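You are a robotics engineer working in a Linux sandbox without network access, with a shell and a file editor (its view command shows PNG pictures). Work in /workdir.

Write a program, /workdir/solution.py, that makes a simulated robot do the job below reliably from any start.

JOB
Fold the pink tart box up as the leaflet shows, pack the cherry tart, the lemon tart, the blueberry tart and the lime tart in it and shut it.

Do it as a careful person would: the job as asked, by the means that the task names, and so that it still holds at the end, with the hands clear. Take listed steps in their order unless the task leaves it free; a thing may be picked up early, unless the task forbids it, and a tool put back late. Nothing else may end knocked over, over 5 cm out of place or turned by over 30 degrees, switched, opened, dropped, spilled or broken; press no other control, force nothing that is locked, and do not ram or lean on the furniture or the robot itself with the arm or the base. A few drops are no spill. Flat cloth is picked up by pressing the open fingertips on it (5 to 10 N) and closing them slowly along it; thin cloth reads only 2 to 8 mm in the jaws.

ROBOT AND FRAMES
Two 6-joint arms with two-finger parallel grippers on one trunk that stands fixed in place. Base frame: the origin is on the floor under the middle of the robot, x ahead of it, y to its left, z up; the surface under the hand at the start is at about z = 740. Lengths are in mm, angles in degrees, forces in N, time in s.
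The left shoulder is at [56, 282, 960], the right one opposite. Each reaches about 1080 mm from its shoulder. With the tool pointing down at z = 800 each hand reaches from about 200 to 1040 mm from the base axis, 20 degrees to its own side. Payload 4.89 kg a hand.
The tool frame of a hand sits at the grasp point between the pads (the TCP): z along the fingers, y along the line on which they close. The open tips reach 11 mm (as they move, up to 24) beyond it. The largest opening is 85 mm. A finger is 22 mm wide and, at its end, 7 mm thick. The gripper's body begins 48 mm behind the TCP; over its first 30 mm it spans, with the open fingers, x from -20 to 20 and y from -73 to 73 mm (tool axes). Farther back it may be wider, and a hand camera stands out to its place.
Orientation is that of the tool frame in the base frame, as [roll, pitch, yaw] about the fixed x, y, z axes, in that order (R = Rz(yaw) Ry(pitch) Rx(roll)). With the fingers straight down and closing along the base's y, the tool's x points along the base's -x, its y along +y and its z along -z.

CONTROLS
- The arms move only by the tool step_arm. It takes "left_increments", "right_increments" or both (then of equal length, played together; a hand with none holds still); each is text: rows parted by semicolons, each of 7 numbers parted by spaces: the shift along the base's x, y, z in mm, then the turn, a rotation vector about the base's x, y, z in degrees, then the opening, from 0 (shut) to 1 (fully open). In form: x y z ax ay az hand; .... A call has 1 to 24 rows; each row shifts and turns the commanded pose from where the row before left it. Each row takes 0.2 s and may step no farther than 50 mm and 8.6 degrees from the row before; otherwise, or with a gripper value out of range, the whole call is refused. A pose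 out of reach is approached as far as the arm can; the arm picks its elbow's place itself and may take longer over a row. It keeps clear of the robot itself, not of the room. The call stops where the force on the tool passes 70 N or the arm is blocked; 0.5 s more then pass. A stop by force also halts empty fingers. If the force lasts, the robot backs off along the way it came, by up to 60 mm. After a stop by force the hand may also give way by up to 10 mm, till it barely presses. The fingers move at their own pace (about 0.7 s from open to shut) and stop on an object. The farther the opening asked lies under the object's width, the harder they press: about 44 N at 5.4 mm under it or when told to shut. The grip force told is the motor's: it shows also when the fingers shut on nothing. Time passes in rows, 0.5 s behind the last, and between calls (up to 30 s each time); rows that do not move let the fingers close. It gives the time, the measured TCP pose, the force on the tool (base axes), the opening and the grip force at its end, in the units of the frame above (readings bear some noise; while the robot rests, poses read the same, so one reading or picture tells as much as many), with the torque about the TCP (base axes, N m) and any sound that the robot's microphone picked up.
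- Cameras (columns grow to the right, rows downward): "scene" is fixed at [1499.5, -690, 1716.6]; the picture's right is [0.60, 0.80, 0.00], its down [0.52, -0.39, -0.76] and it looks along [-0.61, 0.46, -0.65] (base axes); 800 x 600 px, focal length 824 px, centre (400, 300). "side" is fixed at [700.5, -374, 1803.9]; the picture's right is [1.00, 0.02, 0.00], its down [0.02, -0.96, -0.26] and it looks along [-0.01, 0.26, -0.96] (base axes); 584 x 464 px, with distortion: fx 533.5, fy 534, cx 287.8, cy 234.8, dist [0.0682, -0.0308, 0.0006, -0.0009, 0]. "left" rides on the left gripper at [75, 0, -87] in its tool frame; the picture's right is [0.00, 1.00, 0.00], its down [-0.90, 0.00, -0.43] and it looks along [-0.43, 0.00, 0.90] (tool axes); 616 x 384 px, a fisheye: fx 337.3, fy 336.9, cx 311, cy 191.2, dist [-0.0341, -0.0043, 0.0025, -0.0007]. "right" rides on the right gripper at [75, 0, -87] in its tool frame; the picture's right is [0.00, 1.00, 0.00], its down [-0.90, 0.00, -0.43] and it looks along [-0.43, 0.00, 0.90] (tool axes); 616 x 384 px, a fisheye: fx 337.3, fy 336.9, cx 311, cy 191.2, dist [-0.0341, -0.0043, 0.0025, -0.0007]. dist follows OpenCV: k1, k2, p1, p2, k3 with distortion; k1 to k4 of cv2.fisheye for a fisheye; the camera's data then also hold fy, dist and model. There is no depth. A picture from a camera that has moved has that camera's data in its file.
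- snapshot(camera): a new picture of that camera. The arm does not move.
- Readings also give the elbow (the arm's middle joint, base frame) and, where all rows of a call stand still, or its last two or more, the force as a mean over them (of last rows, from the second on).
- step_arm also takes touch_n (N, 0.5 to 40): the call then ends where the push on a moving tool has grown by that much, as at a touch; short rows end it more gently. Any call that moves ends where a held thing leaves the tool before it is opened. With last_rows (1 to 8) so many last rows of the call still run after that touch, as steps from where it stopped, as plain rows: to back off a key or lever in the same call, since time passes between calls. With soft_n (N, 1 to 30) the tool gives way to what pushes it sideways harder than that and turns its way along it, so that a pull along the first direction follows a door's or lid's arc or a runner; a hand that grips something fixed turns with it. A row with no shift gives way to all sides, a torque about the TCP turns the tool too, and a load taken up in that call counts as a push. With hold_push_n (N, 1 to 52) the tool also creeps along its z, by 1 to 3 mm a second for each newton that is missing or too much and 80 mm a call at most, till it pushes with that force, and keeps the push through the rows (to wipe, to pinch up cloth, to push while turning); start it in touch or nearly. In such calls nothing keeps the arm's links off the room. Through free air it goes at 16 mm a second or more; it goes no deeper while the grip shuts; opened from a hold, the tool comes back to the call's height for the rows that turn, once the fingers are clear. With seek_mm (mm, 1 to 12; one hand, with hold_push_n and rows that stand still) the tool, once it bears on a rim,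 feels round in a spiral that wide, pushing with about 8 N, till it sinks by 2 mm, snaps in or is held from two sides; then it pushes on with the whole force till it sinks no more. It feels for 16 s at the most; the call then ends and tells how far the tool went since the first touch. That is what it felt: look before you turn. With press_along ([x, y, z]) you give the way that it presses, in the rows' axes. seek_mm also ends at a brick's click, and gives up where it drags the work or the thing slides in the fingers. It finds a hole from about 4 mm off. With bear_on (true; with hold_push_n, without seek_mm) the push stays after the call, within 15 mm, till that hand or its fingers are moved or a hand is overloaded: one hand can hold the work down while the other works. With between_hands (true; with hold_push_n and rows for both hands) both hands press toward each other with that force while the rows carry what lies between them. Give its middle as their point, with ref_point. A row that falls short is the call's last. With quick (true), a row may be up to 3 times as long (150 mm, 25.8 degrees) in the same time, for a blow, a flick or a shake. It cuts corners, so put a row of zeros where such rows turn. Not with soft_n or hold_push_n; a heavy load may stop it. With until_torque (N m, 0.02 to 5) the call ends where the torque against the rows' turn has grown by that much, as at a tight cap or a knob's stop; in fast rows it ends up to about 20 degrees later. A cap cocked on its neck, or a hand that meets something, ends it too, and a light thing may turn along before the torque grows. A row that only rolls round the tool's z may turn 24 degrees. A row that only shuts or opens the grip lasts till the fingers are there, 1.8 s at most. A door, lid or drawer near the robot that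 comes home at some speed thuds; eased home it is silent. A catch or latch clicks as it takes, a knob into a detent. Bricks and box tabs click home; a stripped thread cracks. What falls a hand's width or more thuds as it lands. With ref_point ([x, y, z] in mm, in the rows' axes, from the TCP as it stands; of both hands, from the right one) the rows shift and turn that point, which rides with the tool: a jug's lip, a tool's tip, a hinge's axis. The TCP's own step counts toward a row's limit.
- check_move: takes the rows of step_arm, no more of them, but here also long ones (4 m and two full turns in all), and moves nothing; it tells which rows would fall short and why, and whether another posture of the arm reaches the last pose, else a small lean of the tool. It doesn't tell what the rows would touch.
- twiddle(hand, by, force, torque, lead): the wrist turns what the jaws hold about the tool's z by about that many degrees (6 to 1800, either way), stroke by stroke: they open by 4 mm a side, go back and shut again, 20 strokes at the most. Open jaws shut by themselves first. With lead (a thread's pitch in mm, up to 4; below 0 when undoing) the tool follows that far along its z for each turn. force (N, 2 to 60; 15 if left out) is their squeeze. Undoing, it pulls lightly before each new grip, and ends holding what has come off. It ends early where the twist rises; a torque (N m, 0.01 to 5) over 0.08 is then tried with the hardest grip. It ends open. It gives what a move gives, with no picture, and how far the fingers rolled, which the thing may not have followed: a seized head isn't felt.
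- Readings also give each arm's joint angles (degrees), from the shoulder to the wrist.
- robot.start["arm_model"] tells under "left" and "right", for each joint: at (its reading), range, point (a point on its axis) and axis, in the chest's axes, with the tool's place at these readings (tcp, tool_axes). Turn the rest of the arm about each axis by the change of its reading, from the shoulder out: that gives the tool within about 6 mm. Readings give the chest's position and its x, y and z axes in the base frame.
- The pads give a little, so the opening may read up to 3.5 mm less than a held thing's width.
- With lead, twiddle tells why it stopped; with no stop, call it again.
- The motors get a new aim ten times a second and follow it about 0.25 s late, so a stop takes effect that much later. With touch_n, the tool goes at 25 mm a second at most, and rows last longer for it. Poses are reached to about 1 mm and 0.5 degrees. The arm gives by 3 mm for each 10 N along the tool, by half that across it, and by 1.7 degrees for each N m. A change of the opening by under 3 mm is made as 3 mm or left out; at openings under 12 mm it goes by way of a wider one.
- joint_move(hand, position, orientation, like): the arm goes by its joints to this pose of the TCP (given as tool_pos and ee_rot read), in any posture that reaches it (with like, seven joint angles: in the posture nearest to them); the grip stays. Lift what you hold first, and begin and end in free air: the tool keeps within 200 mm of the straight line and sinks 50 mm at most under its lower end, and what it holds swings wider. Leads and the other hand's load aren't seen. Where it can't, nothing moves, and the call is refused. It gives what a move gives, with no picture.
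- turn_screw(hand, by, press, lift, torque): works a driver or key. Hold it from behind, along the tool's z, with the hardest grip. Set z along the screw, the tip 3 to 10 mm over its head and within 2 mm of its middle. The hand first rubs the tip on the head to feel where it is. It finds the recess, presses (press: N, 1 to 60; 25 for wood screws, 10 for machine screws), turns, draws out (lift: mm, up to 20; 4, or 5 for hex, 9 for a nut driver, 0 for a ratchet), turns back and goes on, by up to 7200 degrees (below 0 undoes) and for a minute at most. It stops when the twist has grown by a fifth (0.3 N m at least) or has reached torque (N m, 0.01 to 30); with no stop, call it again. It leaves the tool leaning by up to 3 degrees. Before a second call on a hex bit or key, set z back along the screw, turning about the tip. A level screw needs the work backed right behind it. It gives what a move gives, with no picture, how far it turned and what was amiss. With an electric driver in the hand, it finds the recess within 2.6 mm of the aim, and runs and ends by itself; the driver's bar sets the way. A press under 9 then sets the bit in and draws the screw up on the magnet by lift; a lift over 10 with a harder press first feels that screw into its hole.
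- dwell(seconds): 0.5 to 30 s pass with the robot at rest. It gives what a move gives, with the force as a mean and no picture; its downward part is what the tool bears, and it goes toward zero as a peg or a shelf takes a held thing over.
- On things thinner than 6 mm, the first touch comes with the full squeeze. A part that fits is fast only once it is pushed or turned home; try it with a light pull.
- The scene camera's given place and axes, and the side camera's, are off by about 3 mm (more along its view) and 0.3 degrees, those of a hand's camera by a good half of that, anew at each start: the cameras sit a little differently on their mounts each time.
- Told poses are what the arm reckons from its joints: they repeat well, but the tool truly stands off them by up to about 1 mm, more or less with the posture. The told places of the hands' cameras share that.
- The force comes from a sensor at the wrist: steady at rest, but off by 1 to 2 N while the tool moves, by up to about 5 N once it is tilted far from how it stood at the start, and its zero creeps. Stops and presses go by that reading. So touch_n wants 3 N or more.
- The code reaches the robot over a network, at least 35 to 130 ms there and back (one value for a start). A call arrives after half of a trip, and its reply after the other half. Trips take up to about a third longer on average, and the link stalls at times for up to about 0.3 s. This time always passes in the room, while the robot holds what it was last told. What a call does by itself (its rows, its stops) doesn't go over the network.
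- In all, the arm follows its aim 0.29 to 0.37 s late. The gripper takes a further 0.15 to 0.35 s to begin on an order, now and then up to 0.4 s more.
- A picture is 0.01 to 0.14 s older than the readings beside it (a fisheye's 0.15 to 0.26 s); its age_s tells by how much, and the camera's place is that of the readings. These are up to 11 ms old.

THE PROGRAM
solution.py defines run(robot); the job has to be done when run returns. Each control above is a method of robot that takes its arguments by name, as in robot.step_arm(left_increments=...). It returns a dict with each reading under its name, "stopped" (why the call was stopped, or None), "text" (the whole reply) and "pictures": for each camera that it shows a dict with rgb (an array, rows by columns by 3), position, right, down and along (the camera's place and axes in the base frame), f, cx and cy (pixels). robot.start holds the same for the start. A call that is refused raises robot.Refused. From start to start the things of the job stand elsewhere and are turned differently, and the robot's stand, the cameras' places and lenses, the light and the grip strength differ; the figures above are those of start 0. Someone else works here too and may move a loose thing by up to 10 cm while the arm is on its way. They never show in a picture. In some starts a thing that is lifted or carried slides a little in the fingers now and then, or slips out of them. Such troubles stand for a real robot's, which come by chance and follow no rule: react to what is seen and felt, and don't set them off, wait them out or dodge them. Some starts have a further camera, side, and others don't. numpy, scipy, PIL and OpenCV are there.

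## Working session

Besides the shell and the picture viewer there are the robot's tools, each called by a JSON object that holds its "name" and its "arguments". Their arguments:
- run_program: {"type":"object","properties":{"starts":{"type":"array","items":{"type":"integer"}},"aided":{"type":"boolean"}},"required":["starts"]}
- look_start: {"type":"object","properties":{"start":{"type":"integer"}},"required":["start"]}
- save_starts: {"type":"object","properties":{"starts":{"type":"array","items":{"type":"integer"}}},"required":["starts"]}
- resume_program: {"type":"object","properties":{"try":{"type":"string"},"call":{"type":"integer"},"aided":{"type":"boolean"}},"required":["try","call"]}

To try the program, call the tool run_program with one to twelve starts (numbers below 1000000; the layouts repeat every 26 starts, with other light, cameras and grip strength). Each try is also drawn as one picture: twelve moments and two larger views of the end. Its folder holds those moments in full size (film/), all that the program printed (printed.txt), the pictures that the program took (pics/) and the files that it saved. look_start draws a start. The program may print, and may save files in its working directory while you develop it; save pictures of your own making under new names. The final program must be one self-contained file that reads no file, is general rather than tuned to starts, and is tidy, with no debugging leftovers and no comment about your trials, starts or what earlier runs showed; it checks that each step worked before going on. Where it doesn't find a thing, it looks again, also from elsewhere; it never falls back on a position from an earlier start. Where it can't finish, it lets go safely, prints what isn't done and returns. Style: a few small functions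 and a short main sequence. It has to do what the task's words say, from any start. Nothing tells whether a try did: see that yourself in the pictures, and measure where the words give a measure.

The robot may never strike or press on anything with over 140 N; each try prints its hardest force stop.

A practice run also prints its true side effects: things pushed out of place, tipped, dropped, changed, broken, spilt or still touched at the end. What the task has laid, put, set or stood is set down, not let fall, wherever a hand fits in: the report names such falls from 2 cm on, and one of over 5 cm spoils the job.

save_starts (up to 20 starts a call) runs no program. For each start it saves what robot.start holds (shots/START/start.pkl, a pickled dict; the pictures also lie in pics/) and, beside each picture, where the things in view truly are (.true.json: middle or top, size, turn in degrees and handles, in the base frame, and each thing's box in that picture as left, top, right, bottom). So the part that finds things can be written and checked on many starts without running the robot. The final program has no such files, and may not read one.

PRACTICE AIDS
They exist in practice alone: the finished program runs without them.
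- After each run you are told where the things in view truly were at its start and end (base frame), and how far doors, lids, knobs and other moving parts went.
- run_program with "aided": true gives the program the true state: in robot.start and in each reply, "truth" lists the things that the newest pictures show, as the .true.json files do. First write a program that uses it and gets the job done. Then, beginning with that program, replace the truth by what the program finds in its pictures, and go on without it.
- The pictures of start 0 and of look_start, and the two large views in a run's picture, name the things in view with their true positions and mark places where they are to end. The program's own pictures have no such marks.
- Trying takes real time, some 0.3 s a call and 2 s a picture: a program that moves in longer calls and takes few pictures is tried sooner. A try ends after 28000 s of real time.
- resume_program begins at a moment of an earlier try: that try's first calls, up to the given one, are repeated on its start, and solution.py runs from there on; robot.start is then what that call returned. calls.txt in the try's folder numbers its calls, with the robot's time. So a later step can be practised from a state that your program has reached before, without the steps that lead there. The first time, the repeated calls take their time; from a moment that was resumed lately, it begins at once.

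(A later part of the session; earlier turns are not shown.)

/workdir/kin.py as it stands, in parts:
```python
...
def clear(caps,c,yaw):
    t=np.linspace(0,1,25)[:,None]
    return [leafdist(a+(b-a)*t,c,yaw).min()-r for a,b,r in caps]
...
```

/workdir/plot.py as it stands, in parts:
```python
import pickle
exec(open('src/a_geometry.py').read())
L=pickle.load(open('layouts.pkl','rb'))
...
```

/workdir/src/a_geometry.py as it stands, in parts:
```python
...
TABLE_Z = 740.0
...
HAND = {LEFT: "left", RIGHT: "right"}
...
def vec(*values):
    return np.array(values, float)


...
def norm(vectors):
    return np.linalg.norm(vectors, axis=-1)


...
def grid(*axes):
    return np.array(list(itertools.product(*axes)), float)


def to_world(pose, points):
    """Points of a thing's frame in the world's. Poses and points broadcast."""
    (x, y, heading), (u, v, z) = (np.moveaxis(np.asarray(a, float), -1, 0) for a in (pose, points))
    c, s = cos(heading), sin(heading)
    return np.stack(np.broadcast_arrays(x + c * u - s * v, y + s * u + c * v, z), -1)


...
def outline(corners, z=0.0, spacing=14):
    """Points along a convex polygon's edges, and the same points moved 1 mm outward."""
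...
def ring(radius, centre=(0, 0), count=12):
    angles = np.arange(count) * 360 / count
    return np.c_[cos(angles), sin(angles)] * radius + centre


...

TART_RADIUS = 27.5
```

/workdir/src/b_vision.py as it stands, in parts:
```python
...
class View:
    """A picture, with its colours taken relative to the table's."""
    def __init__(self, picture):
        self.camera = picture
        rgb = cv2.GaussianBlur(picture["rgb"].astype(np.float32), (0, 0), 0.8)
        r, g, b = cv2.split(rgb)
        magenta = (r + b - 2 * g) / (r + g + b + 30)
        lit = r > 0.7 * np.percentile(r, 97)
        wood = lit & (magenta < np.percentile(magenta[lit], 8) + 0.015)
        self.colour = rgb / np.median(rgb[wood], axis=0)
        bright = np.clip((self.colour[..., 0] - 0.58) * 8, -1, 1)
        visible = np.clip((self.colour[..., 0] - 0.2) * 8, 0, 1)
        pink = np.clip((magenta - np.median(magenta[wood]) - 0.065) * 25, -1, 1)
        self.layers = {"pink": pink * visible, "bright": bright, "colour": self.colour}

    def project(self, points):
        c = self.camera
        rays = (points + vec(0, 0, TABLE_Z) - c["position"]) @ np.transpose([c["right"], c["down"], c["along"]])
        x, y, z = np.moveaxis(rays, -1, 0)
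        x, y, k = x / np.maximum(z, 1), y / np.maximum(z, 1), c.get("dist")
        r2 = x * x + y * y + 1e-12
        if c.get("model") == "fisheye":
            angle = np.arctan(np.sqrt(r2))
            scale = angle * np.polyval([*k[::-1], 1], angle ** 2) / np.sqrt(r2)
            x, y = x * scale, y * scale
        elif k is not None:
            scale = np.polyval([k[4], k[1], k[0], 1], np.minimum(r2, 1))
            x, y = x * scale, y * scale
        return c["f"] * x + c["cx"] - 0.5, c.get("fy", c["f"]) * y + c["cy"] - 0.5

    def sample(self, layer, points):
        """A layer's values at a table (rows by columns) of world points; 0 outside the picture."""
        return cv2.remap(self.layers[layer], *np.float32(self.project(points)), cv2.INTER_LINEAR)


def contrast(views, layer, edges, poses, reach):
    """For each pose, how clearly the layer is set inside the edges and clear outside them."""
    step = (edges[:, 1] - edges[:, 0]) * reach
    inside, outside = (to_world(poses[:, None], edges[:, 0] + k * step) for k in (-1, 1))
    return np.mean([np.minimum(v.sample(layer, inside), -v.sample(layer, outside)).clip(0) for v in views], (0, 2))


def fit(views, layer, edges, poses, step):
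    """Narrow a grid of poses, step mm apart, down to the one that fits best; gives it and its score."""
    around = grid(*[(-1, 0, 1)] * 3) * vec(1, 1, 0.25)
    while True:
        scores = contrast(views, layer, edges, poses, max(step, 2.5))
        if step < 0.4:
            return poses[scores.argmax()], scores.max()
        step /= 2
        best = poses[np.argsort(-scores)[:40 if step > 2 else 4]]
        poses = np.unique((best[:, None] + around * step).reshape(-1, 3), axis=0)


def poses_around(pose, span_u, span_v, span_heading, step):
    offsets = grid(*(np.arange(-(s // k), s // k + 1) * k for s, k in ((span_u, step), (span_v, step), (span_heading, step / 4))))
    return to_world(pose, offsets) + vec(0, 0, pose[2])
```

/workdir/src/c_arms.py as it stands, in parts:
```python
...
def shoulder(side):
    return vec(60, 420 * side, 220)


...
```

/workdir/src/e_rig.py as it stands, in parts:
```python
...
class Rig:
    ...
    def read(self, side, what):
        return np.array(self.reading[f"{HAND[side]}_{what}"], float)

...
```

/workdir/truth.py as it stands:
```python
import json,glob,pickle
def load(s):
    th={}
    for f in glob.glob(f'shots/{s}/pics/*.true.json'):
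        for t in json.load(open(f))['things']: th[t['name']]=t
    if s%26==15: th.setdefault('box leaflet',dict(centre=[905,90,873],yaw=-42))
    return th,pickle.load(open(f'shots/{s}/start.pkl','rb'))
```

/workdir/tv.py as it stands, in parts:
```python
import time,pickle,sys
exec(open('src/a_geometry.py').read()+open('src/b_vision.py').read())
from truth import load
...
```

```bash
cd /workdir && cat runs/050*/log.txt | cut -c1-200
```

```text
10 travel r[720.5 -41.9 338.9] w85/0.0 F[-0 -0 -0] right hand out of reach, approached as far as the arm can: row 11 (row 11: joint 3 at its end (1 is at the shoulder); short by 13.0 mm and 0.0 degree
Traceback (most recent call last):
  File "solution.py", line 488, in run
    try: (globals().get('dev') or _main)(Spy(robot))
         ~~~~~~~~~~~~~~~~~~~~~~~~~~~~~~~^^^^^^^^^^^^
  File "solution.py", line 495, in dev
    rig.travel(RIGHT,placed(tb,aim(u,200,HIGH,0,(15,0),85))); V+=rig.look('right')
    ~~~~~~~~~~^^^^^^^^^^^^^^^^^^^^^^^^^^^^^^^^^^^^^^^^^^^^^^
  File "solution.py", line 442, in travel
    self.move(side, [above(side, self.aims[side], height), above(side, goal, height), goal], 40)
    ~~~~~~~~~^^^^^^^^^^^^^^^^^^^^^^^^^^^^^^^^^^^^^^^^^^^^^^^^^^^^^^^^^^^^^^^^^^^^^^^^^^^^^^^^^^^
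  File "solution.py", line 423, in move
    raise Failed(f"the {HAND[side]} arm stopped: {self.reading['stopped'] or 'out of reach'}")
<run_path>.Failed: the right arm stopped: out of reach

calls 10
[ 184.875   -166.625    -45.09375] 0.36577517 [ 734.13120266 -137.80271515  -40.46875   ] 0.056723684
20 mv r[425.3 -181.6 21.4] w52/1.1 F[0 -0 -1] stopped in row 1 (right hand): the held thing left the tool; the commanded pose is now the measured one
cherry|[0. 0.]| w59.2/0.0 z0| w55.2/0.1 z0| w53.6/1.0 z0|lift w51.7/1.1 z20STOP|down w51.7/0.9 z0|open w72.4/0.1 z0|[0. 0. 0.]
lemon|[0. 0.]| w59.6/0.0 z0| w55.6/0.0 z0| w50.8/1.8 z0|lift w50.4/1.2 z25|down w50.4/1.5 z1|open w72.4/0.0 z0|[0. 0. 0.]
41 mv r[844.0 -709.1 2.6] w60/0.7 F[-1 -0 0] stopped in row 1 (right hand): the held thing left the tool; the commanded pose is now the measured one
blueberry|[0. 0.]| w59.2/0.0 z0| w55.2/0.1 z0| w60.3/0.7 z0STOP|lift w50.8/0.5 z24|down w50.8/0.5 z0|open w71.5/0.0 z0|[-1.  1.  0.]
52 mv r[1046.0 -553.1 5.9] w52/1.0 F[-1 0 0] stopped in row 1 (right hand): the held thing left the tool; the commanded pose is now the measured one
lime|[ 0. 25.]| w58.8/0.1 z0| w54.7/0.5 z0| w51.9/1.0 z1STOP|lift w51.9/0.7 z25|down w51.9/0.8 z1|open w72.0/0.0 z0|[0. 0. 0.]
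calls 57
10 travel r[719.4 -41.8 340.3] w85/0.0 F[0 0 1] right hand out of reach, approached as far as the arm can: row 12 (row 12: joint 3 at its end (1 is at the shoulder); short by 27.0 mm and 0.0 degrees)
Traceback (most recent call last):
  File "solution.py", line 488, in run
    try: (globals().get('dev') or _main)(Spy(robot))
         ~~~~~~~~~~~~~~~~~~~~~~~~~~~~~~~^^^^^^^^^^^^
  File "solution.py", line 495, in dev
    rig.travel(RIGHT,placed(tb,aim(u,200,HIGH,0,(15,0),85))); V+=rig.look('right')
    ~~~~~~~~~~^^^^^^^^^^^^^^^^^^^^^^^^^^^^^^^^^^^^^^^^^^^^^^
  File "solution.py", line 442, in travel
    self.move(side, [above(side, self.aims[side], height), above(side, goal, height), goal], 40)
    ~~~~~~~~~^^^^^^^^^^^^^^^^^^^^^^^^^^^^^^^^^^^^^^^^^^^^^^^^^^^^^^^^^^^^^^^^^^^^^^^^^^^^^^^^^^^
  File "solution.py", line 423, in move
    raise Failed(f"the {HAND[side]} arm stopped: {self.reading['stopped'] or 'out of reach'}")
<run_path>.Failed: the right arm stopped: out of reach

calls 10
10 travel r[722.2 -45.7 338.8] w85/0.1 F[-0 -0 0] right hand out of reach, approached as far as the arm can: row 10 (row 10: joint 3 at its end (1 is at the shoulder); short by 14.0 mm and 0.0 degrees
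Traceback (most recent call last):
  File "solution.py", line 488, in run
    try: (globals().get('dev') or _main)(Spy(robot))
         ~~~~~~~~~~~~~~~~~~~~~~~~~~~~~~~^^^^^^^^^^^^
  File "solution.py", line 495, in dev
    rig.travel(RIGHT,placed(tb,aim(u,200,HIGH,0,(15,0),85))); V+=rig.look('right')
    ~~~~~~~~~~^^^^^^^^^^^^^^^^^^^^^^^^^^^^^^^^^^^^^^^^^^^^^^
  File "solution.py", line 442, in travel
    self.move(side, [above(side, self.aims[side], height), above(side, goal, height), goal], 40)
    ~~~~~~~~~^^^^^^^^^^^^^^^^^^^^^^^^^^^^^^^^^^^^^^^^^^^^^^^^^^^^^^^^^^^^^^^^^^^^^^^^^^^^^^^^^^^
  File "solution.py", line 423, in move
    raise Failed(f"the {HAND[side]} arm stopped: {self.reading['stopped'] or 'out of reach'}")
<run_path>.Failed: the right arm stopped: out of reach

calls 10
10 travel r[693.3 6.2 338.9] w85/0.0 F[-1 0 -0] right hand out of reach, approached as far as the arm can: row 9 (row 9: joint 3 at its end (1 is at the shoulder); short by 5.0 mm and 0.0 degrees)
Traceback (most recent call last):
  File "solution.py", line 488, in run
    try: (globals().get('dev') or _main)(Spy(robot))
         ~~~~~~~~~~~~~~~~~~~~~~~~~~~~~~~^^^^^^^^^^^^
  File "solution.py", line 495, in dev
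    rig.travel(RIGHT,placed(tb,aim(u,200,HIGH,0,(15,0),85))); V+=rig.look('right')
    ~~~~~~~~~~^^^^^^^^^^^^^^^^^^^^^^^^^^^^^^^^^^^^^^^^^^^^^^
  File "solution.py", line 442, in travel
    self.move(side, [above(side, self.aims[side], height), above(side, goal, height), goal], 40)
    ~~~~~~~~~^^^^^^^^^^^^^^^^^^^^^^^^^^^^^^^^^^^^^^^^^^^^^^^^^^^^^^^^^^^^^^^^^^^^^^^^^^^^^^^^^^^
  File "solution.py", line 423, in move
    raise Failed(f"the {HAND[side]} arm stopped: {self.reading['stopped'] or 'out of reach'}")
<run_path>.Failed: the right arm stopped: out of reach

calls 10
```

```bash
cd /workdir
python3 - <<'E'
s=open('src/b_vision.py').read()
s=s.replace('''        self.layers = {"pink": pink * visible, "bright": bright, "colour": self.colour}
''','''        warm = np.log(np.sqrt(self.colour[..., 0] + 0.1) / (self.colour[..., 2] + 0.3))
        crust = np.clip((warm - cv2.GaussianBlur(warm, (0, 0), 6)) * 25, -1, 1)
        self.layers = {"pink": pink * visible, "bright": bright, "crust": crust * visible, "colour": self.colour}
''')
open('src/b_vision.py','w').write(s)
s=open('src/a_geometry.py').read()
s=s.replace('TART_RADIUS = 27.5\n','''TART_RADIUS = 27.5
TART_EDGES = np.concatenate([outline(ring(TART_RADIUS, count=20), 19), outline(ring(24, count=20), 1)])
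''')
open('src/a_geometry.py','w').write(s)
E
cat > tt.py <<'E'
import time,pickle,sys,glob
exec(open('src/a_geometry.py').read()+open('src/b_vision.py').read())
N=('cherry','lemon','blueberry','lime'); ims=[]
for f in sorted(glob.glob('runs/04[57]*/pics.pkl')+glob.glob('runs/050*40/pics.pkl')):
    for n,c,fn,p,TR in pickle.load(open(f,'rb')):
        if c!='right' or p['position'][2]>1030: continue
        v=View(p); T={k:vec(*TR[k+' tart']['centre'][:2],0) for k in N}
        tip=np.array(p['position'])+np.array(p['along'])*200
        k=min(N,key=lambda k:norm(T[k][:2]-tip[:2]))
        q,s=fit([v],'crust',TART_EDGES,poses_around(T[k]+[3,2,0],30,30,0,6),6)
        print(f[5:16],k,(q-T[k]).round(1),'%.2f'%s)
        x,y=v.project(T[k]+vec(0,0,12)); im=p['rgb'].copy(); lay=np.uint8(v.layers['crust']*127+128)[...,None].repeat(3,2)
        for a,b in zip(*v.project(T[k]+TART_EDGES[:,0])): lay[int(b+.5),int(a+.5)]=(255,0,0)
        ims.append(np.vstack([cv2.getRectSubPix(i,(130,130),(float(x),float(y))) for i in(im,lay)]))
ims+=[ims[0]*0]*(len(ims)%2)
cv2.imwrite('v.png',np.vstack([np.hstack(ims[:len(ims)//2]),np.hstack(ims[len(ims)//2:])])[...,::-1])
E
python3 tt.py
```

```text
045_start0/ cherry [-1.1 -0.2  0.1] 0.58
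045_start1/ cherry [2.2 4.6 0.1] 0.45
045_start13 cherry [ 0.  -0.2 -0.2] 0.48
045_start16 cherry [0.  2.  0.7] 0.55
045_start16 lemon [ 0.  -2.1 -0.9] 0.59
045_start20 cherry [-1.9  0.1 -0.6] 0.59
045_start20 lemon [-2.2 -1.   1.4] 0.53
045_start20 blueberry [ 0.8 -2.1 -1.4] 0.58
047_start1/ cherry [ 2.2  5.  -1.4] 0.49
047_start1/ lemon [ 1.5  6.5 -0.3] 0.46
047_start1/ blueberry [-3.  -4.4 -0.8] 0.43
047_start1/ lime [1.1 2.  1.4] 0.43
050_start40 cherry [-0.4 -1.4 -1.4] 0.63
050_start40 lemon [0.  0.1 0.7] 0.63
050_start40 blueberry [-1.1 -1.4  1.2] 0.57
050_start40 lime [ 0.4 -2.1 -1.2] 0.49
```

View /workdir/v.png

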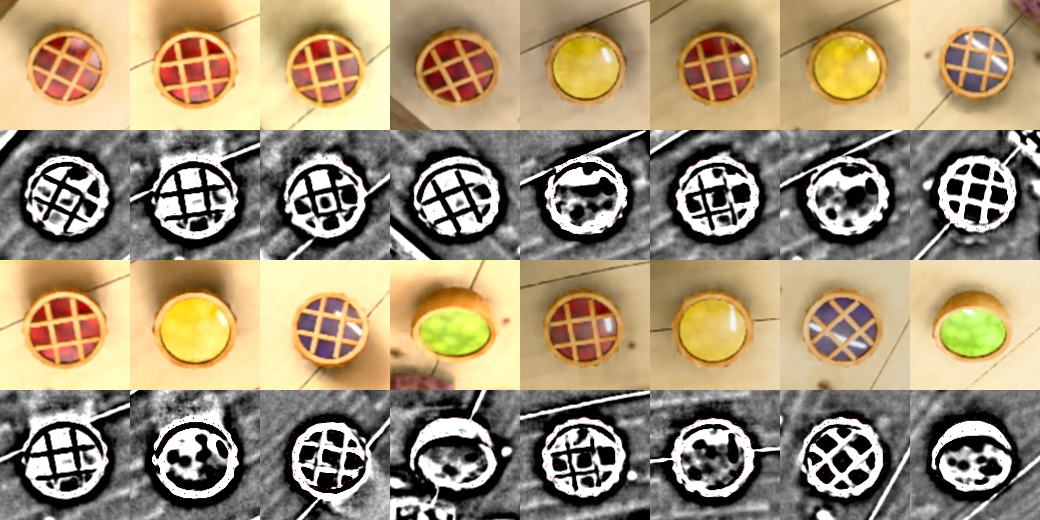

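```bash
cd /workdir && python3 - <<'E'
s=open('src/b_vision.py').read()
s=s.replace("crust = np.clip((warm - cv2.GaussianBlur(warm, (0, 0), 6)) * 25, -1, 1)","crust = np.tanh((warm - cv2.GaussianBlur(warm, (0, 0), 4)) * 18)")
s=s.replace('''        scores = contrast(views, layer, edges, poses, max(step, 2.5))
        if step < 0.4:
            return poses[scores.argmax()], scores.max()
''','''        scores = contrast(views, layer, edges, poses, max(step, 1.2))
        if step < 0.4:
            pose = poses[scores.argmax()]
            return pose, max(contrast([view], layer, edges, pose[None], 2.5)[0] for view in views)
''')
s+='''

def tarts_in(views, spots):
    """The tarts that stand at any of these spots, by name."""
    scores, found = contrast(views, "crust", TART_EDGES, spots, 4), {}
    for _ in range(12):
        seed = spots[scores.argmax()]
        scores[norm(spots - seed) < 40] = 0
        spot = fit(views, "crust", TART_EDGES, seed[None], 5)[0] * vec(1, 1, 0)
        clearness = [contrast([view], "crust", TART_EDGES, spot[None], 2.5)[0] for view in views]
        filling, crust = views[np.argmax(clearness)].sample("colour", spot + TART_SAMPLES).mean(1)
        misfits = {name: norm(filling / max(filling.max(), 0.1) - colour) for name, colour in FILLINGS.items()}
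        name = min(misfits, key=misfits.get)
        DBG.append((spot, max(clearness), filling, crust, name, misfits[name]))
        if max(clearness) > 0.25 and misfits[name] < 0.45:
            found.setdefault(name, spot)
    return found
'''
open('src/b_vision.py','w').write(s)
s=open('src/a_geometry.py').read()
s+='''TART_SAMPLES = np.array([[(*p, 18) for radius in radii for p in ring(radius)] for radii in ((6, 12, 17), (24, 25, 26))])
FILLINGS = {"cherry": (1, 0.7, 0.55), "lemon": (1, 0.97, 0.6), "blueberry": (1, 0.88, 0.95), "lime": (0.75, 1, 0.55)}
'''
open('src/a_geometry.py','w').write(s)
E
python3 tt.py | awk '{printf "%s; ", $0}'; cat > tt2.py <<'E'
import time,pickle,sys,glob
DBG=[]
exec(open('src/a_geometry.py').read()+open('src/b_vision.py').read()+open('src/c_arms.py').read())
from truth import load
L=pickle.load(open('layouts.pkl','rb')); sets=[]
for s in range(26): st=load(s)[1]; sets.append((s,[st['pictures'][c] for c in('scene','left','right')]))
for f in sorted(glob.glob('runs/045*/pics.pkl')+glob.glob('runs/050*/pics.pkl')+glob.glob('runs/047*/pics.pkl')):
    s=int(f.split('start')[1].split('/')[0]); P=[p[3] for p in pickle.load(open(f,'rb'))]
    sets.append((s,[p for p in P if p['position'][2]>1030])); sets+=[(s,[p]) for p in P if p['position'][2]<1030]
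G={};bad=[]
for s,P in sets:
    tb,b,l,T=L[s%26]; V=[View(p) for p in P]; DBG.clear()
    spots=to_world(tb,grid(range(20,1000,6),range(20,620,6),[0])); spots=spots[np.minimum(*(norm(spots-shoulder(k)) for k in HAND))<1130]
    F=tarts_in(V,spots)
    if len(P)>1:
        e={n:round(norm(F[n]-T[n])) if n in F else None for n in T}
        if any(x is None or x>8 for x in e.values()): print(s,len(P),e)
    for sp,c,f,cr,n,m in DBG:
        k=[k for k in T if norm(T[k]-sp)<12]
        if k: G.setdefault(k[0],[]).append([c,*f/f.max(),f.max(),cr[0],cr[1]/cr[0],cr[2]/cr[0]])
        elif c>0.2: bad.append((round(float(c),2),s,len(P),sp[:2].round(),(f/f.max()).round(2),f.max().round(2),(cr/[1,cr[0],cr[0]]).round(2)))
for k,v in G.items(): print(k,len(v),*[np.percentile(v,q,axis=0).round(2) for q in(0,5,50,95,100)],sep='\n ')
for b in sorted(bad,key=lambda b:-b[0])[:14]: print(*b)
print(len(bad))
E
python3 tt2.py
```

```text
045_start0/ cherry [-2.2  0.1  0.4] 0.37; 045_start1/ cherry [3.  5.8 0.2] 0.34; 045_start13 cherry [0.  0.1 0.5] 0.38; 045_start16 cherry [ 1.1  0.1 -0.9] 0.27; 045_start16 lemon [-0.8 -1.4  0.3] 0.42; 045_start20 cherry [-1.9  0.1 -1.2] 0.48; 045_start20 lemon [-1.9 -0.2 -1. ] 0.34; 045_start20 blueberry [-0.4 -1.4 -1. ] 0.42; 047_start1/ cherry [1.9 6.1 0.7] 0.36; 047_start1/ lemon [ 3.8  6.1 -1.3] 0.36; 047_start1/ blueberry [-3.4 -2.9 -0.2] 0.24; 047_start1/ lime [-0.4 -2.1 -0.8] 0.29; 050_start40 cherry [ 0.4 -0.6 -0.2] 0.43; 050_start40 lemon [ 1.1 -1.4 -1.4] 0.40; 050_start40 blueberry [ 0.  -1.8  0.3] 0.30; 050_start40 lime [ 1.5 -1.8 -0.1] 0.38; 0 3 {'cherry': 13, 'lemon': 6, 'blueberry': 7, 'lime': 9}
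2 3 {'cherry': 6, 'lemon': None, 'blueberry': 3, 'lime': None}
3 3 {'cherry': None, 'lemon': 9, 'blueberry': 4, 'lime': 5}
4 3 {'cherry': 6, 'lemon': None, 'blueberry': 764, 'lime': 5}
5 3 {'cherry': 5, 'lemon': 4, 'blueberry': 447, 'lime': 7}
6 3 {'cherry': None, 'lemon': None, 'blueberry': None, 'lime': 4}
7 3 {'cherry': None, 'lemon': 7, 'blueberry': 1, 'lime': 5}
8 3 {'cherry': 19, 'lemon': 20, 'blueberry': 3, 'lime': 4}
9 3 {'cherry': 16, 'lemon': 18, 'blueberry': 8, 'lime': 9}
10 3 {'cherry': 14, 'lemon': 15, 'blueberry': None, 'lime': 1}
12 3 {'cherry': 12, 'lemon': 13, 'blueberry': None, 'lime': 6}
13 3 {'cherry': 15, 'lemon': None, 'blueberry': 2, 'lime': 7}
14 3 {'cherry': 12, 'lemon': None, 'blueberry': 114, 'lime': 5}
15 3 {'cherry': 11, 'lemon': 10, 'blueberry': 3, 'lime': 3}
17 3 {'cherry': 29, 'lemon': None, 'blueberry': 3, 'lime': 8}
20 3 {'cherry': None, 'lemon': 12, 'blueberry': 3, 'lime': 10}
22 3 {'cherry': 456, 'lemon': 337, 'blueberry': 3, 'lime': 7}
24 3 {'cherry': 7, 'lemon': 9, 'blueberry': 3, 'lime': 2}
25 3 {'cherry': 10, 'lemon': 732, 'blueberry': 4, 'lime': None}
0 3 {'cherry': 12, 'lemon': None, 'blueberry': 7, 'lime': 9}
1 3 {'cherry': 1, 'lemon': None, 'blueberry': 2, 'lime': 5}
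13 3 {'cherry': 3, 'lemon': 703, 'blueberry': 580, 'lime': 7}
20 3 {'cherry': 3, 'lemon': 3, 'blueberry': 6, 'lime': 10}
1 3 {'cherry': 1, 'lemon': None, 'blueberry': 2, 'lime': 5}
32 4 {'cherry': 0, 'lemon': None, 'blueberry': 797, 'lime': 5}
46 4 {'cherry': 4, 'lemon': None, 'blueberry': None, 'lime': 10}
47 4 {'cherry': 2, 'lemon': 8, 'blueberry': 279, 'lime': 8}
lime
 42
 [0.08 0.7  1.   0.38 0.4  0.46 0.81 0.39]
 [0.26 0.7  1.   0.4  0.86 0.75 0.84 0.49]
 [0.38 0.74 1.   0.52 1.04 0.85 0.88 0.59]
 [0.45 0.85 1.   0.76 1.17 0.92 0.96 0.71]
 [0.49 0.96 1.   0.79 1.19 0.94 0.97 0.76]
lemon
 37
 [0.15 0.98 0.86 0.09 0.49 0.53 0.78 0.3 ]
 [0.19 0.99 0.91 0.44 0.92 0.73 0.81 0.46]
 [0.33 1.   0.96 0.62 1.02 0.88 0.85 0.59]
 [0.44 1.   1.   0.85 1.1  0.99 0.95 0.69]
 [0.47 1.   1.   0.97 1.13 1.04 0.96 0.83]
blueberry
 41
 [0.09 0.88 0.65 0.59 0.43 0.47 0.64 0.45]
 [0.17 0.93 0.8  0.73 0.63 0.57 0.81 0.59]
 [0.34 1.   0.86 0.92 0.68 0.84 0.84 0.64]
 [0.44 1.   0.89 1.   0.79 0.93 0.88 0.78]
 [0.5  1.   0.92 1.   0.85 0.96 0.91 0.89]
cherry
 32
 [0.1  0.85 0.51 0.4  0.52 0.45 0.6  0.37]
 [0.18 1.   0.55 0.42 0.61 0.52 0.73 0.4 ]
 [0.34 1.   0.68 0.55 0.79 0.82 0.78 0.54]
 [0.41 1.   0.8  0.69 0.98 0.94 0.83 0.69]
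 [0.43 1.   0.83 1.   1.16 1.02 0.88 0.72]
0.45 8 3 [371. -91.] [1.   0.66 0.48] 0.68 [0.76 0.75 0.43]
0.43 9 3 [336. -53.] [1.   0.94 0.35] 0.95 [0.78 0.83 0.43]
0.4 12 3 [ 312. -213.] [1.   0.89 0.37] 1.01 [0.82 0.8  0.41]
0.38 8 3 [316.  56.] [1.   0.95 0.52] 0.99 [0.84 0.83 0.5 ]
0.38 9 3 [1121. -121.] [0.81 0.78 1.  ] 0.85 [0.84 0.96 1.16]
0.38 0 3 [ 302. -185.] [1.   0.69 0.57] 0.81 [0.8  0.74 0.47]
0.37 10 3 [418. 190.] [1.   0.95 0.61] 1.0 [0.9  0.83 0.55]
0.37 32 4 [1073.  -62.] [0.87 0.98 1.  ] 0.91 [0.91 1.02 1.11]
0.35 0 3 [ 301. -183.] [1.   0.69 0.56] 0.81 [0.85 0.78 0.55]
0.35 14 3 [ 956. -728.] [0.78 0.58 1.  ] 0.83 [0.77 1.08 1.39]
0.34 10 3 [ 349. -104.] [1.   0.69 0.55] 0.85 [0.89 0.78 0.54]
0.33 9 3 [ 342. -243.] [1.   0.67 0.47] 0.71 [0.75 0.8  0.52]
0.29 13 3 [ 303. -133.] [1.   0.7  0.44] 0.75 [0.81 0.78 0.5 ]
0.29 17 3 [ 389. -135.] [1.   0.69 0.46] 0.84 [0.79 0.78 0.58]
93
```

```bash
cd /workdir && python3 - <<'E'
s=open('src/b_vision.py').read()
i=s.index('        warm = np.log'); j=s.index('    def project')
s=s[:i]+'        self.layers = {"pink": pink * visible, "bright": bright, "colour": self.colour}\n\n'+s[j:]
s=s[:s.index('def tarts_in')]+'''def roundness(view, spots):
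    """How clearly the picture shows rings of a crust's size round each spot."""
    colours = view.sample("colour", spots[:, None] + TART_RINGS[3:].reshape(-1, 3)).reshape(len(spots), -1, 16, 3)
    return norm(np.tanh(8 * np.diff(np.log(colours + 0.2), axis=1)).mean(2).reshape(len(spots), -1))


def tarts_in(views, spots):
    """The tarts that stand at any of these spots, by name."""
    finds = []
    for view in views:
        scores = roundness(view, spots)
        for _ in range(12):
            spot = spots[scores.argmax()]
            scores[norm(spots - spot) < 40] = 0
            for step in (2, 0.5):
                near = poses_around(spot * vec(1, 1, 0), 3 * step, 3 * step, 0, step) + spot * vec(0, 0, 1)
                spot = near[roundness(view, near).argmax()]
            colours = view.sample("colour", spot + TART_RINGS).mean(1) + 0.001
            filling, crust = colours[:3].mean(0), colours[5] / colours[5, 0]
            misfit, name = min((norm(filling / filling.max() - colour), name) for name, colour in FILLINGS.items())
            score = roundness(view, spot[None])[0]
            DBG.append((spot, score, filling, colours[5], name, misfit,view.camera['position'][2]))
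            if score > 1 and misfit < 0.5 and norm(crust - CRUST) < 0.3:
                finds.append((score - misfit, name, spot))
    return {name: spot for _, name, spot in sorted(finds, key=lambda find: find[0])}
'''
open('src/b_vision.py','w').write(s)
s=open('src/a_geometry.py').read()
s=s[:s.index('TART_EDGES')]+'''TART_RINGS = np.array([[(*p, 19) for p in ring(radius, count=16)] for radius in (6, 11, 16, 20, 22.5, 25, 27.5, 30, 33)])
CRUST = (1, 0.85, 0.6)
FILLINGS = {"cherry": (1, 0.68, 0.55), "lemon": (1, 0.96, 0.6), "blueberry": (1, 0.86, 0.92), "lime": (0.75, 1, 0.55)}
'''
open('src/a_geometry.py','w').write(s)
s=open('tt2.py').read()
s=s.replace("x>8","x>22").replace("for sp,c,f,cr,n,m in DBG:","for sp,c,f,cr,n,m,z in DBG:").replace("<12]","<28]").replace("if k: G.setdefault(k[0],[])","if k and len(P)==1 and c>1.5: CL.append((s,k[0][:3],round(float(norm(T[k[0]]-sp)),1),round(float(c),1)))\n        if k and c>0.9: G.setdefault(k[0],[])").replace("elif c>0.2","elif c>0.9 and norm(cr/cr[0]-CRUST)<0.3").replace("G={}","CL=[];G={}").replace("[:14]","[:8]").replace("(0,5,50,95,100)","(0,50,100)")+"print(CL)\n"
open('tt2.py','w').write(s)
E
time python3 tt2.py
```

```text
1 3 {'cherry': 21, 'lemon': 482, 'blueberry': 6, 'lime': 3}
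3 3 {'cherry': 176, 'lemon': 5, 'blueberry': 2, 'lime': 2}
4 3 {'cherry': 13, 'lemon': 344, 'blueberry': 764, 'lime': 8}
5 3 {'cherry': 2, 'lemon': 6, 'blueberry': 3, 'lime': None}
6 3 {'cherry': 32, 'lemon': 519, 'blueberry': 3, 'lime': 4}
7 3 {'cherry': 654, 'lemon': 12, 'blueberry': 7, 'lime': 3}
8 3 {'cherry': 49, 'lemon': 728, 'blueberry': 19, 'lime': 17}
9 3 {'cherry': 24, 'lemon': 22, 'blueberry': 14, 'lime': 15}
11 3 {'cherry': 8, 'lemon': 669, 'blueberry': 5, 'lime': 6}
12 3 {'cherry': 788, 'lemon': 16, 'blueberry': 5, 'lime': 10}
13 3 {'cherry': 19, 'lemon': 659, 'blueberry': 7, 'lime': 7}
15 3 {'cherry': 10, 'lemon': 10, 'blueberry': 770, 'lime': 8}
17 3 {'cherry': 12, 'lemon': 36, 'blueberry': 8, 'lime': 11}
18 3 {'cherry': 7, 'lemon': None, 'blueberry': 7, 'lime': 3}
19 3 {'cherry': 3, 'lemon': 656, 'blueberry': 15, 'lime': 11}
20 3 {'cherry': 771, 'lemon': 16, 'blueberry': 8, 'lime': 8}
21 3 {'cherry': 551, 'lemon': None, 'blueberry': 533, 'lime': 8}
22 3 {'cherry': 6, 'lemon': 639, 'blueberry': 73, 'lime': 8}
23 3 {'cherry': 27, 'lemon': 10, 'blueberry': 9, 'lime': 8}
25 3 {'cherry': 33, 'lemon': 734, 'blueberry': 10, 'lime': None}
0 3 {'cherry': 13, 'lemon': 9, 'blueberry': 840, 'lime': 8}
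46 4 {'cherry': 104, 'lemon': 12, 'blueberry': 9, 'lime': 9}
49 4 {'cherry': 8, 'lemon': 314, 'blueberry': 9, 'lime': 10}
cherry
 69
 [1.41 1.   0.52 0.08 0.23 0.41 0.58 0.29]
 [1.82 1.   0.68 0.52 0.81 0.87 0.81 0.56]
 [2.18 1.   0.86 0.93 1.05 1.   0.91 0.95]
lemon
 64
 [1.18 0.97 0.79 0.08 0.67 0.64 0.68 0.21]
 [1.74 1.   0.96 0.61 1.01 0.85 0.85 0.51]
 [2.33 1.   1.   0.96 1.39 1.17 0.93 0.79]
blueberry
 76
 [1.25 0.71 0.59 0.08 0.09 0.16 0.71 0.36]
 [1.75 1.   0.85 0.91 0.68 0.75 0.85 0.69]
 [2.32 1.   0.91 1.   0.82 1.03 1.05 1.34]
lime
 78
 [1.01 0.7  0.64 0.07 0.09 0.15 0.69 0.27]
 [1.66 0.77 1.   0.53 1.02 0.78 0.92 0.56]
 [2.18 1.   1.   1.   1.32 1.18 1.09 0.99]
1.97 8 3 [ 399. -102.] [1.   0.71 0.26] 0.63 [0.7  0.84 0.64]
1.95 32 4 [316. -59.] [1.   0.72 0.37] 0.8 [0.75 0.77 0.52]
1.93 1 3 [991. 273.] [1.   0.59 0.1 ] 0.15 [0.35 0.73 0.56]
1.93 1 3 [991. 273.] [1.   0.59 0.1 ] 0.15 [0.35 0.73 0.56]
1.93 47 4 [ 695. -208.] [1.   0.77 0.61] 0.22 [0.38 0.85 0.87]
1.9 5 3 [966. -28.] [1.  0.8 0.5] 0.67 [0.76 0.89 0.8 ]
1.87 1 3 [974. 220.] [1.   0.93 0.95] 1.33 [1.03 0.88 0.84]
1.87 1 3 [974. 220.] [1.   0.93 0.95] 1.33 [1.03 0.88 0.84]
450
[(0, 'che', 1.8, 2.0), (0, 'lem', 4.2, 1.5), (1, 'che', 3.7, 2.1), (13, 'che', 1.3, 2.0), (16, 'che', 2.4, 2.1), (16, 'lem', 3.2, 2.1), (20, 'lem', 3.8, 2.1), (20, 'che', 2.1, 2.2), (20, 'lem', 1.7, 2.3), (20, 'lim', 4.6, 2.0), (20, 'blu', 1.9, 2.3), (1, 'che', 4.4, 2.1), (1, 'che', 13.8, 1.7), (1, 'lem', 1.6, 2.2), (1, 'blu', 5.7, 2.1), (40, 'lem', 3.1, 2.3), (40, 'che', 2.1, 2.1), (40, 'lem', 1.8, 2.0), (40, 'che', 2.3, 1.8), (40, 'lim', 3.3, 1.7), (40, 'blu', 1.6, 1.9), (40, 'lim', 3.0, 1.6)]
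real	0m14.909s
user	0m14.152s
sys	0m1.615s
```

```bash
cd /workdir && cat > tt.py <<'E'
import time,pickle,sys,glob
exec(open('src/a_geometry.py').read()+open('src/b_vision.py').read())
N=('cherry','lemon','blueberry','lime'); ims=[]
for f in sorted(glob.glob('runs/04[57]*/pics.pkl')+glob.glob('runs/050*40/pics.pkl')):
    for n,c,fn,p,TR in pickle.load(open(f,'rb')):
        if c!='right' or p['position'][2]>1030: continue
        v=View(p); T={k:vec(*TR[k+' tart']['centre'][:2],0) for k in N}
        tip=np.array(p['position'])+np.array(p['along'])*200
        k=min(N,key=lambda k:norm(T[k][:2]-tip[:2]))
        g=np.arange(-80,80)/2; G=np.stack([*np.meshgrid(-g,-g,indexing='ij'),np.full((160,160),17)],-1)
        im=np.uint8(np.clip(v.sample('colour',G+T[k])*210,0,255)).copy()
        for r in(55,): cv2.circle(im,(80,80),r,(0,0,255),1)
        cv2.putText(im,f[14:16],(2,12),0,0.4,(0,0,0)); ims.append(im)
cv2.imwrite('v.png',np.vstack([np.hstack(ims[:len(ims)//2]),np.hstack(ims[len(ims)//2:])])[...,::-1])
E
python3 tt.py
```

```text
(no output)
```

View /workdir/v.png

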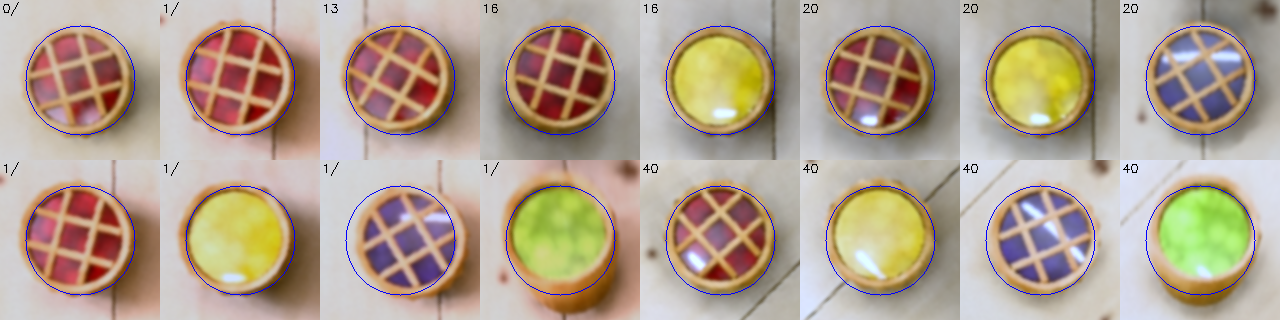

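```bash
cd /workdir && python3 - <<'E'
s=open('src/b_vision.py').read()
s=s.replace('''        self.layers = {"pink": pink * visible, "bright": bright, "colour": self.colour}
''','''        warm = np.log(np.sqrt(self.colour[..., 0] + 0.1) / (self.colour[..., 2] + 0.3))
        crust = np.clip((warm - cv2.GaussianBlur(warm, (0, 0), 6)) * 25, -1, 1)
        self.layers = {"pink": pink * visible, "bright": bright, "crust": crust * visible, "colour": self.colour}
''')
s=s[:s.index('def roundness')]+'''def tarts_in(views, spots, height=0):
    """The tarts that stand at any of these spots, or hang at a height over them, by name."""
    finds, edges = [], TART_EDGES + vec(0, 0, height)
    for view in views:
        scores = contrast([view], "crust", edges, spots, 4)
        for _ in range(12):
            seed = spots[scores.argmax()]
            scores[norm(spots - seed) < 30] = 0
            spot, score = fit([view], "crust", edges, seed[None], 5)
            spot[2] = 0
            filling, crust = view.sample("colour", spot + TART_SAMPLES + vec(0, 0, height)).mean(1) + 0.001
            misfit, name = min((norm(filling / filling.max() - colour), name) for name, colour in FILLINGS.items())
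            DBG.append((spot, score, filling, crust, name, misfit,view.camera['position'][2]))
            if score > 0.3 and misfit < 0.55 and norm(crust / crust[0] - CRUST) < 0.3:
                finds.append((score - misfit / 3 - norm(spot + vec(0, 0, TABLE_Z) - view.camera["position"]) / 5000, name, spot))
    return {name: spot for _, name, spot in sorted(finds, key=lambda find: find[0])}
'''
open('src/b_vision.py','w').write(s)
s=open('src/a_geometry.py').read()
i=s.index('TART_RINGS'); j=s.index('CRUST =')
s=s[:i]+'''TART_EDGES = np.concatenate([outline(ring(TART_RADIUS, count=20), 17), outline(ring(24, count=20), 1)])
TART_SAMPLES = np.array([[(*p, 18) for radius in radii for p in ring(radius)] for radii in ((6, 12, 17), (24, 25, 26))])
'''+s[j:]
open('src/a_geometry.py','w').write(s)
s=open('tt2.py').read()
s=s.replace("c>1.5","c>0.4").replace("k and c>0.9","k and c>0.3").replace("c>0.9","c>0.25").replace("round(float(c),1)","round(float(c),2)")
open('tt2.py','w').write(s)
E
time python3 tt2.py
```

```text
0 3 {'cherry': 13, 'lemon': None, 'blueberry': None, 'lime': 8}
1 3 {'cherry': None, 'lemon': None, 'blueberry': None, 'lime': 3}
2 3 {'cherry': 8, 'lemon': None, 'blueberry': 5, 'lime': 7}
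3 3 {'cherry': None, 'lemon': None, 'blueberry': 4, 'lime': 4}
4 3 {'cherry': 5, 'lemon': 8, 'blueberry': None, 'lime': None}
6 3 {'cherry': None, 'lemon': None, 'blueberry': None, 'lime': 2}
7 3 {'cherry': None, 'lemon': 10, 'blueberry': 4, 'lime': 2}
10 3 {'cherry': 14, 'lemon': 14, 'blueberry': None, 'lime': 1}
12 3 {'cherry': 12, 'lemon': 13, 'blueberry': 529, 'lime': 5}
13 3 {'cherry': 13, 'lemon': 13, 'blueberry': None, 'lime': 3}
15 3 {'cherry': 11, 'lemon': None, 'blueberry': 4, 'lime': 3}
17 3 {'cherry': 28, 'lemon': None, 'blueberry': 3, 'lime': 9}
19 3 {'cherry': 3, 'lemon': 3, 'blueberry': 622, 'lime': 5}
20 3 {'cherry': None, 'lemon': None, 'blueberry': 3, 'lime': 9}
22 3 {'cherry': 7, 'lemon': None, 'blueberry': None, 'lime': 7}
24 3 {'cherry': 6, 'lemon': None, 'blueberry': 3, 'lime': 8}
25 3 {'cherry': None, 'lemon': 732, 'blueberry': 5, 'lime': None}
0 3 {'cherry': 13, 'lemon': None, 'blueberry': 7, 'lime': 8}
1 3 {'cherry': None, 'lemon': None, 'blueberry': None, 'lime': 3}
16 3 {'cherry': 5, 'lemon': 18, 'blueberry': 790, 'lime': 8}
20 3 {'cherry': 4, 'lemon': None, 'blueberry': 11, 'lime': 9}
1 3 {'cherry': None, 'lemon': None, 'blueberry': None, 'lime': 3}
32 4 {'cherry': 1, 'lemon': None, 'blueberry': 3, 'lime': 5}
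40 5 {'cherry': 1, 'lemon': None, 'blueberry': None, 'lime': 2}
46 4 {'cherry': 14, 'lemon': 13, 'blueberry': 790, 'lime': 9}
47 4 {'cherry': 3, 'lemon': None, 'blueberry': None, 'lime': 7}
cherry
 58
 [0.31 0.85 0.55 0.38 0.55 0.51 0.6  0.37]
 [0.38 1.   0.67 0.53 0.8  0.82 0.78 0.53]
 [0.51 1.   0.83 1.   1.15 1.02 0.88 0.76]
lime
 52
 [0.3  0.7  1.   0.38 0.68 0.54 0.81 0.29]
 [0.36 0.74 1.   0.51 1.04 0.84 0.9  0.59]
 [0.52 0.89 1.   0.86 1.2  1.   1.09 1.06]
blueberry
 35
 [0.3  0.92 0.82 0.75 0.6  0.52 0.71 0.53]
 [0.35 1.   0.86 0.94 0.67 0.82 0.83 0.62]
 [0.44 1.   0.92 1.   0.81 0.92 0.86 0.73]
lemon
 32
 [0.3  0.99 0.79 0.08 0.62 0.43 0.69 0.31]
 [0.36 1.   0.96 0.55 1.   0.84 0.84 0.5 ]
 [0.56 1.   1.   0.97 1.39 1.12 0.91 0.65]
0.31 2 3 [295. -29.] [1.   0.87 0.76] 0.89 [0.89 0.87 0.81]
0.31 12 3 [685. 149.] [1.   0.75 0.78] 0.61 [0.67 0.77 0.8 ]
0.31 18 3 [532. 221.] [1.   0.66 0.76] 0.65 [0.54 0.67 0.75]
0.31 22 3 [584. 101.] [1.   0.65 0.72] 0.69 [0.64 0.69 0.74]
0.31 47 4 [547. 206.] [1.   0.66 0.78] 0.96 [0.81 0.73 0.84]
0.3 0 3 [1077.  144.] [1.   0.89 0.99] 0.65 [0.86 0.83 0.61]
0.3 0 3 [ 432. -170.] [1.   1.   0.75] 1.0 [0.98 0.84 0.6 ]
0.3 12 3 [1055. -236.] [1.   0.85 0.9 ] 0.69 [0.9  0.86 0.74]
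110
[(0, 'lem', 3.3, 0.43), (1, 'che', 7.0, 0.43), (16, 'che', 1.0, 0.46), (16, 'lem', 1.4, 0.52), (20, 'lem', 1.2, 0.45), (20, 'lem', 2.0, 0.44), (20, 'lim', 2.1, 0.52), (20, 'blu', 2.1, 0.44), (1, 'che', 6.7, 0.41), (1, 'che', 8.3, 0.45), (1, 'lem', 7.1, 0.46), (40, 'che', 0.7, 0.49), (40, 'lem', 1.4, 0.53)]
real	0m12.433s
user	0m12.010s
sys	0m0.925s
```

```bash
cd /workdir && python3 - <<'E'
s=open('src/b_vision.py').read()
s=s[:s.index('def tarts_in')]+'''def likeness(view, spots):
    """How like each kind of tart each spot looks: its filling, a crust, and a pale ground round it."""
    colours = view.sample("colour", spots[:, None] + TART_RINGS.reshape(-1, 3)).reshape(len(spots), -1, 16, 3)
    colours /= np.median(colours[:, -1, :, 0], 1).clip(0.5)[:, None, None, None]
    filling = colours[:, :3].reshape(-1, 3, 4, 4, 3).mean((1, 3))
    rim = view.sample("crust", spots[:, None] + TART_RINGS[3]) - view.sample("crust", spots[:, None] + TART_RINGS[4])
    common = 0.3 * rim.mean(1) - norm(colours[:, 3] - CRUST).mean(1) - (1 - colours[:, -1].min(2)).clip(0.15, 0.7).mean(1)
    return {name: common - 1.5 * norm(filling - colour).mean(1) for name, colour in FILLINGS.items()}


def tarts_in(views, spots):
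    """The tarts that are seen at any of these spots, by name."""
    finds = []
    for view in views:
        for name, scores in likeness(view, spots).items():
            near = spots[scores.argmax()] + grid(range(-6, 7), range(-6, 7), [0])
            scores = likeness(view, near)[name]
            DBG.append((near[scores.argmax()], scores.max(), name, view.camera['position'][2]))
            if scores.max() > -0.55:
                finds.append((scores.max() - view.camera["position"][2] / 5000, name, near[scores.argmax()]))
    return {name: spot for _, name, spot in sorted(finds, key=lambda find: find[0])}
'''
open('src/b_vision.py','w').write(s)
s=open('src/a_geometry.py').read()
i=s.index('TART_EDGES')
s=s[:i]+'''TART_RINGS = np.array([[(*p, z) for p in ring(r, count=16)] for r, z in ((7, 18), (13, 18), (18, 18), (25, 18), (30, 18), (43, 9))])
CRUST = (0.87, 0.72, 0.5)  # colours are relative to the table's
FILLINGS = {"cherry": (0.82, 0.55, 0.45), "lemon": (1.03, 0.98, 0.55), "blueberry": (0.7, 0.6, 0.65), "lime": (0.8, 1.05, 0.55)}
'''
open('src/a_geometry.py','w').write(s)
s=open('tt2.py').read()
s=s[:s.index('    for sp,c,f')]+'''    for sp,c,n,z in DBG:
        e=norm(T[n]-sp)
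        if e<30: G.setdefault((n,len(P)==1),[]).append(c)
        else: bad.append((round(float(c),2),s,len(P),n,sp[:2].round(),round(e),round(z)))
        if len(P)==1 and e<30: CL.append('%d%s %.1f/%.2f'%(s,n[:2],e,c))
for k,v in sorted(G.items()): print(k,len(v),np.percentile(v,(0,5,20,50,100)).round(2))
for b in sorted(bad,key=lambda b:-b[0])[:8]: print(*b)
print(*CL,sep='; ')
'''
open('tt2.py','w').write(s)
E
time python3 tt2.py
```

```text
0 3 {'cherry': 13, 'lemon': 603, 'blueberry': 8, 'lime': 2}
1 3 {'cherry': 405, 'lemon': 3, 'blueberry': 1, 'lime': 1}
2 3 {'cherry': 752, 'lemon': 9, 'blueberry': 12, 'lime': 12}
3 3 {'cherry': 782, 'lemon': 9, 'blueberry': 5, 'lime': 5}
4 3 {'cherry': 6, 'lemon': 4, 'blueberry': 5, 'lime': 737}
6 3 {'cherry': 3, 'lemon': 570, 'blueberry': 479, 'lime': 4}
7 3 {'cherry': 684, 'lemon': 7, 'blueberry': 6, 'lime': 4}
12 3 {'cherry': 811, 'lemon': 711, 'blueberry': 7, 'lime': 7}
14 3 {'cherry': 1, 'lemon': 1, 'blueberry': 5, 'lime': 742}
17 3 {'cherry': 567, 'lemon': None, 'blueberry': 4, 'lime': 5}
18 3 {'cherry': 6, 'lemon': 5, 'blueberry': 566, 'lime': 1}
20 3 {'cherry': 791, 'lemon': 13, 'blueberry': 3, 'lime': 12}
21 3 {'cherry': 545, 'lemon': 5, 'blueberry': 2, 'lime': 6}
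22 3 {'cherry': 6, 'lemon': 722, 'blueberry': 3, 'lime': 7}
25 3 {'cherry': None, 'lemon': 10, 'blueberry': 4, 'lime': 5}
32 4 {'cherry': 2, 'lemon': 10, 'blueberry': 790, 'lime': 5}
40 5 {'cherry': 1, 'lemon': 3, 'blueberry': 674, 'lime': 3}
46 4 {'cherry': 15, 'lemon': 11, 'blueberry': 8, 'lime': 752}
47 4 {'cherry': 5, 'lemon': 7, 'blueberry': 544, 'lime': 11}
('blueberry', False) 55 [-0.66 -0.48 -0.3  -0.15 -0.  ]
('blueberry', True) 3 [-0.28 -0.27 -0.23 -0.15 -0.11]
('cherry', False) 58 [-0.74 -0.53 -0.37 -0.25  0.03]
('cherry', True) 8 [-0.66 -0.58 -0.4  -0.13  0.01]
('lemon', False) 64 [-0.83 -0.71 -0.48 -0.28  0.08]
('lemon', True) 6 [-0.64 -0.58 -0.39 -0.27 -0.24]
('lime', False) 65 [-1.05 -0.66 -0.47 -0.22  0.01]
('lime', True) 3 [-0.56 -0.53 -0.45 -0.28 -0.01]
-0.17 40 5 blueberry [ 424. -181.] 674 1207
-0.19 14 3 lime [466. -90.] 742 1128
-0.2 20 1 blueberry [272. -62.] 792 971
-0.23 40 1 blueberry [ 425. -182.] 673 971
-0.23 46 4 blueberry [272. -63.] 792 1207
-0.23 47 4 blueberry [ 359. -100.] 544 1211
-0.24 0 1 blueberry [ 313. -185.] 839 972
-0.25 24 3 cherry [1000. -193.] 622 1120
0ch 1.0/0.01; 1ch 5.0/-0.38; 13ch 1.6/-0.05; 16ch 1.5/-0.19; 16le 0.8/-0.24; 20ch 1.7/-0.02; 20le 0.9/-0.39; 20le 1.7/-0.28; 20bl 0.2/-0.11; 20li 1.8/-0.01; 1ch 5.0/-0.42; 1le 5.9/-0.25; 1bl 6.2/-0.28; 1li 3.2/-0.56; 40ch 0.4/-0.07; 40le 2.9/-0.64; 40ch 16.3/-0.66; 40le 1.4/-0.26; 40bl 3.3/-0.15; 40li 1.7/-0.28
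real	0m20.579s
user	0m19.480s
sys	0m2.163s
```

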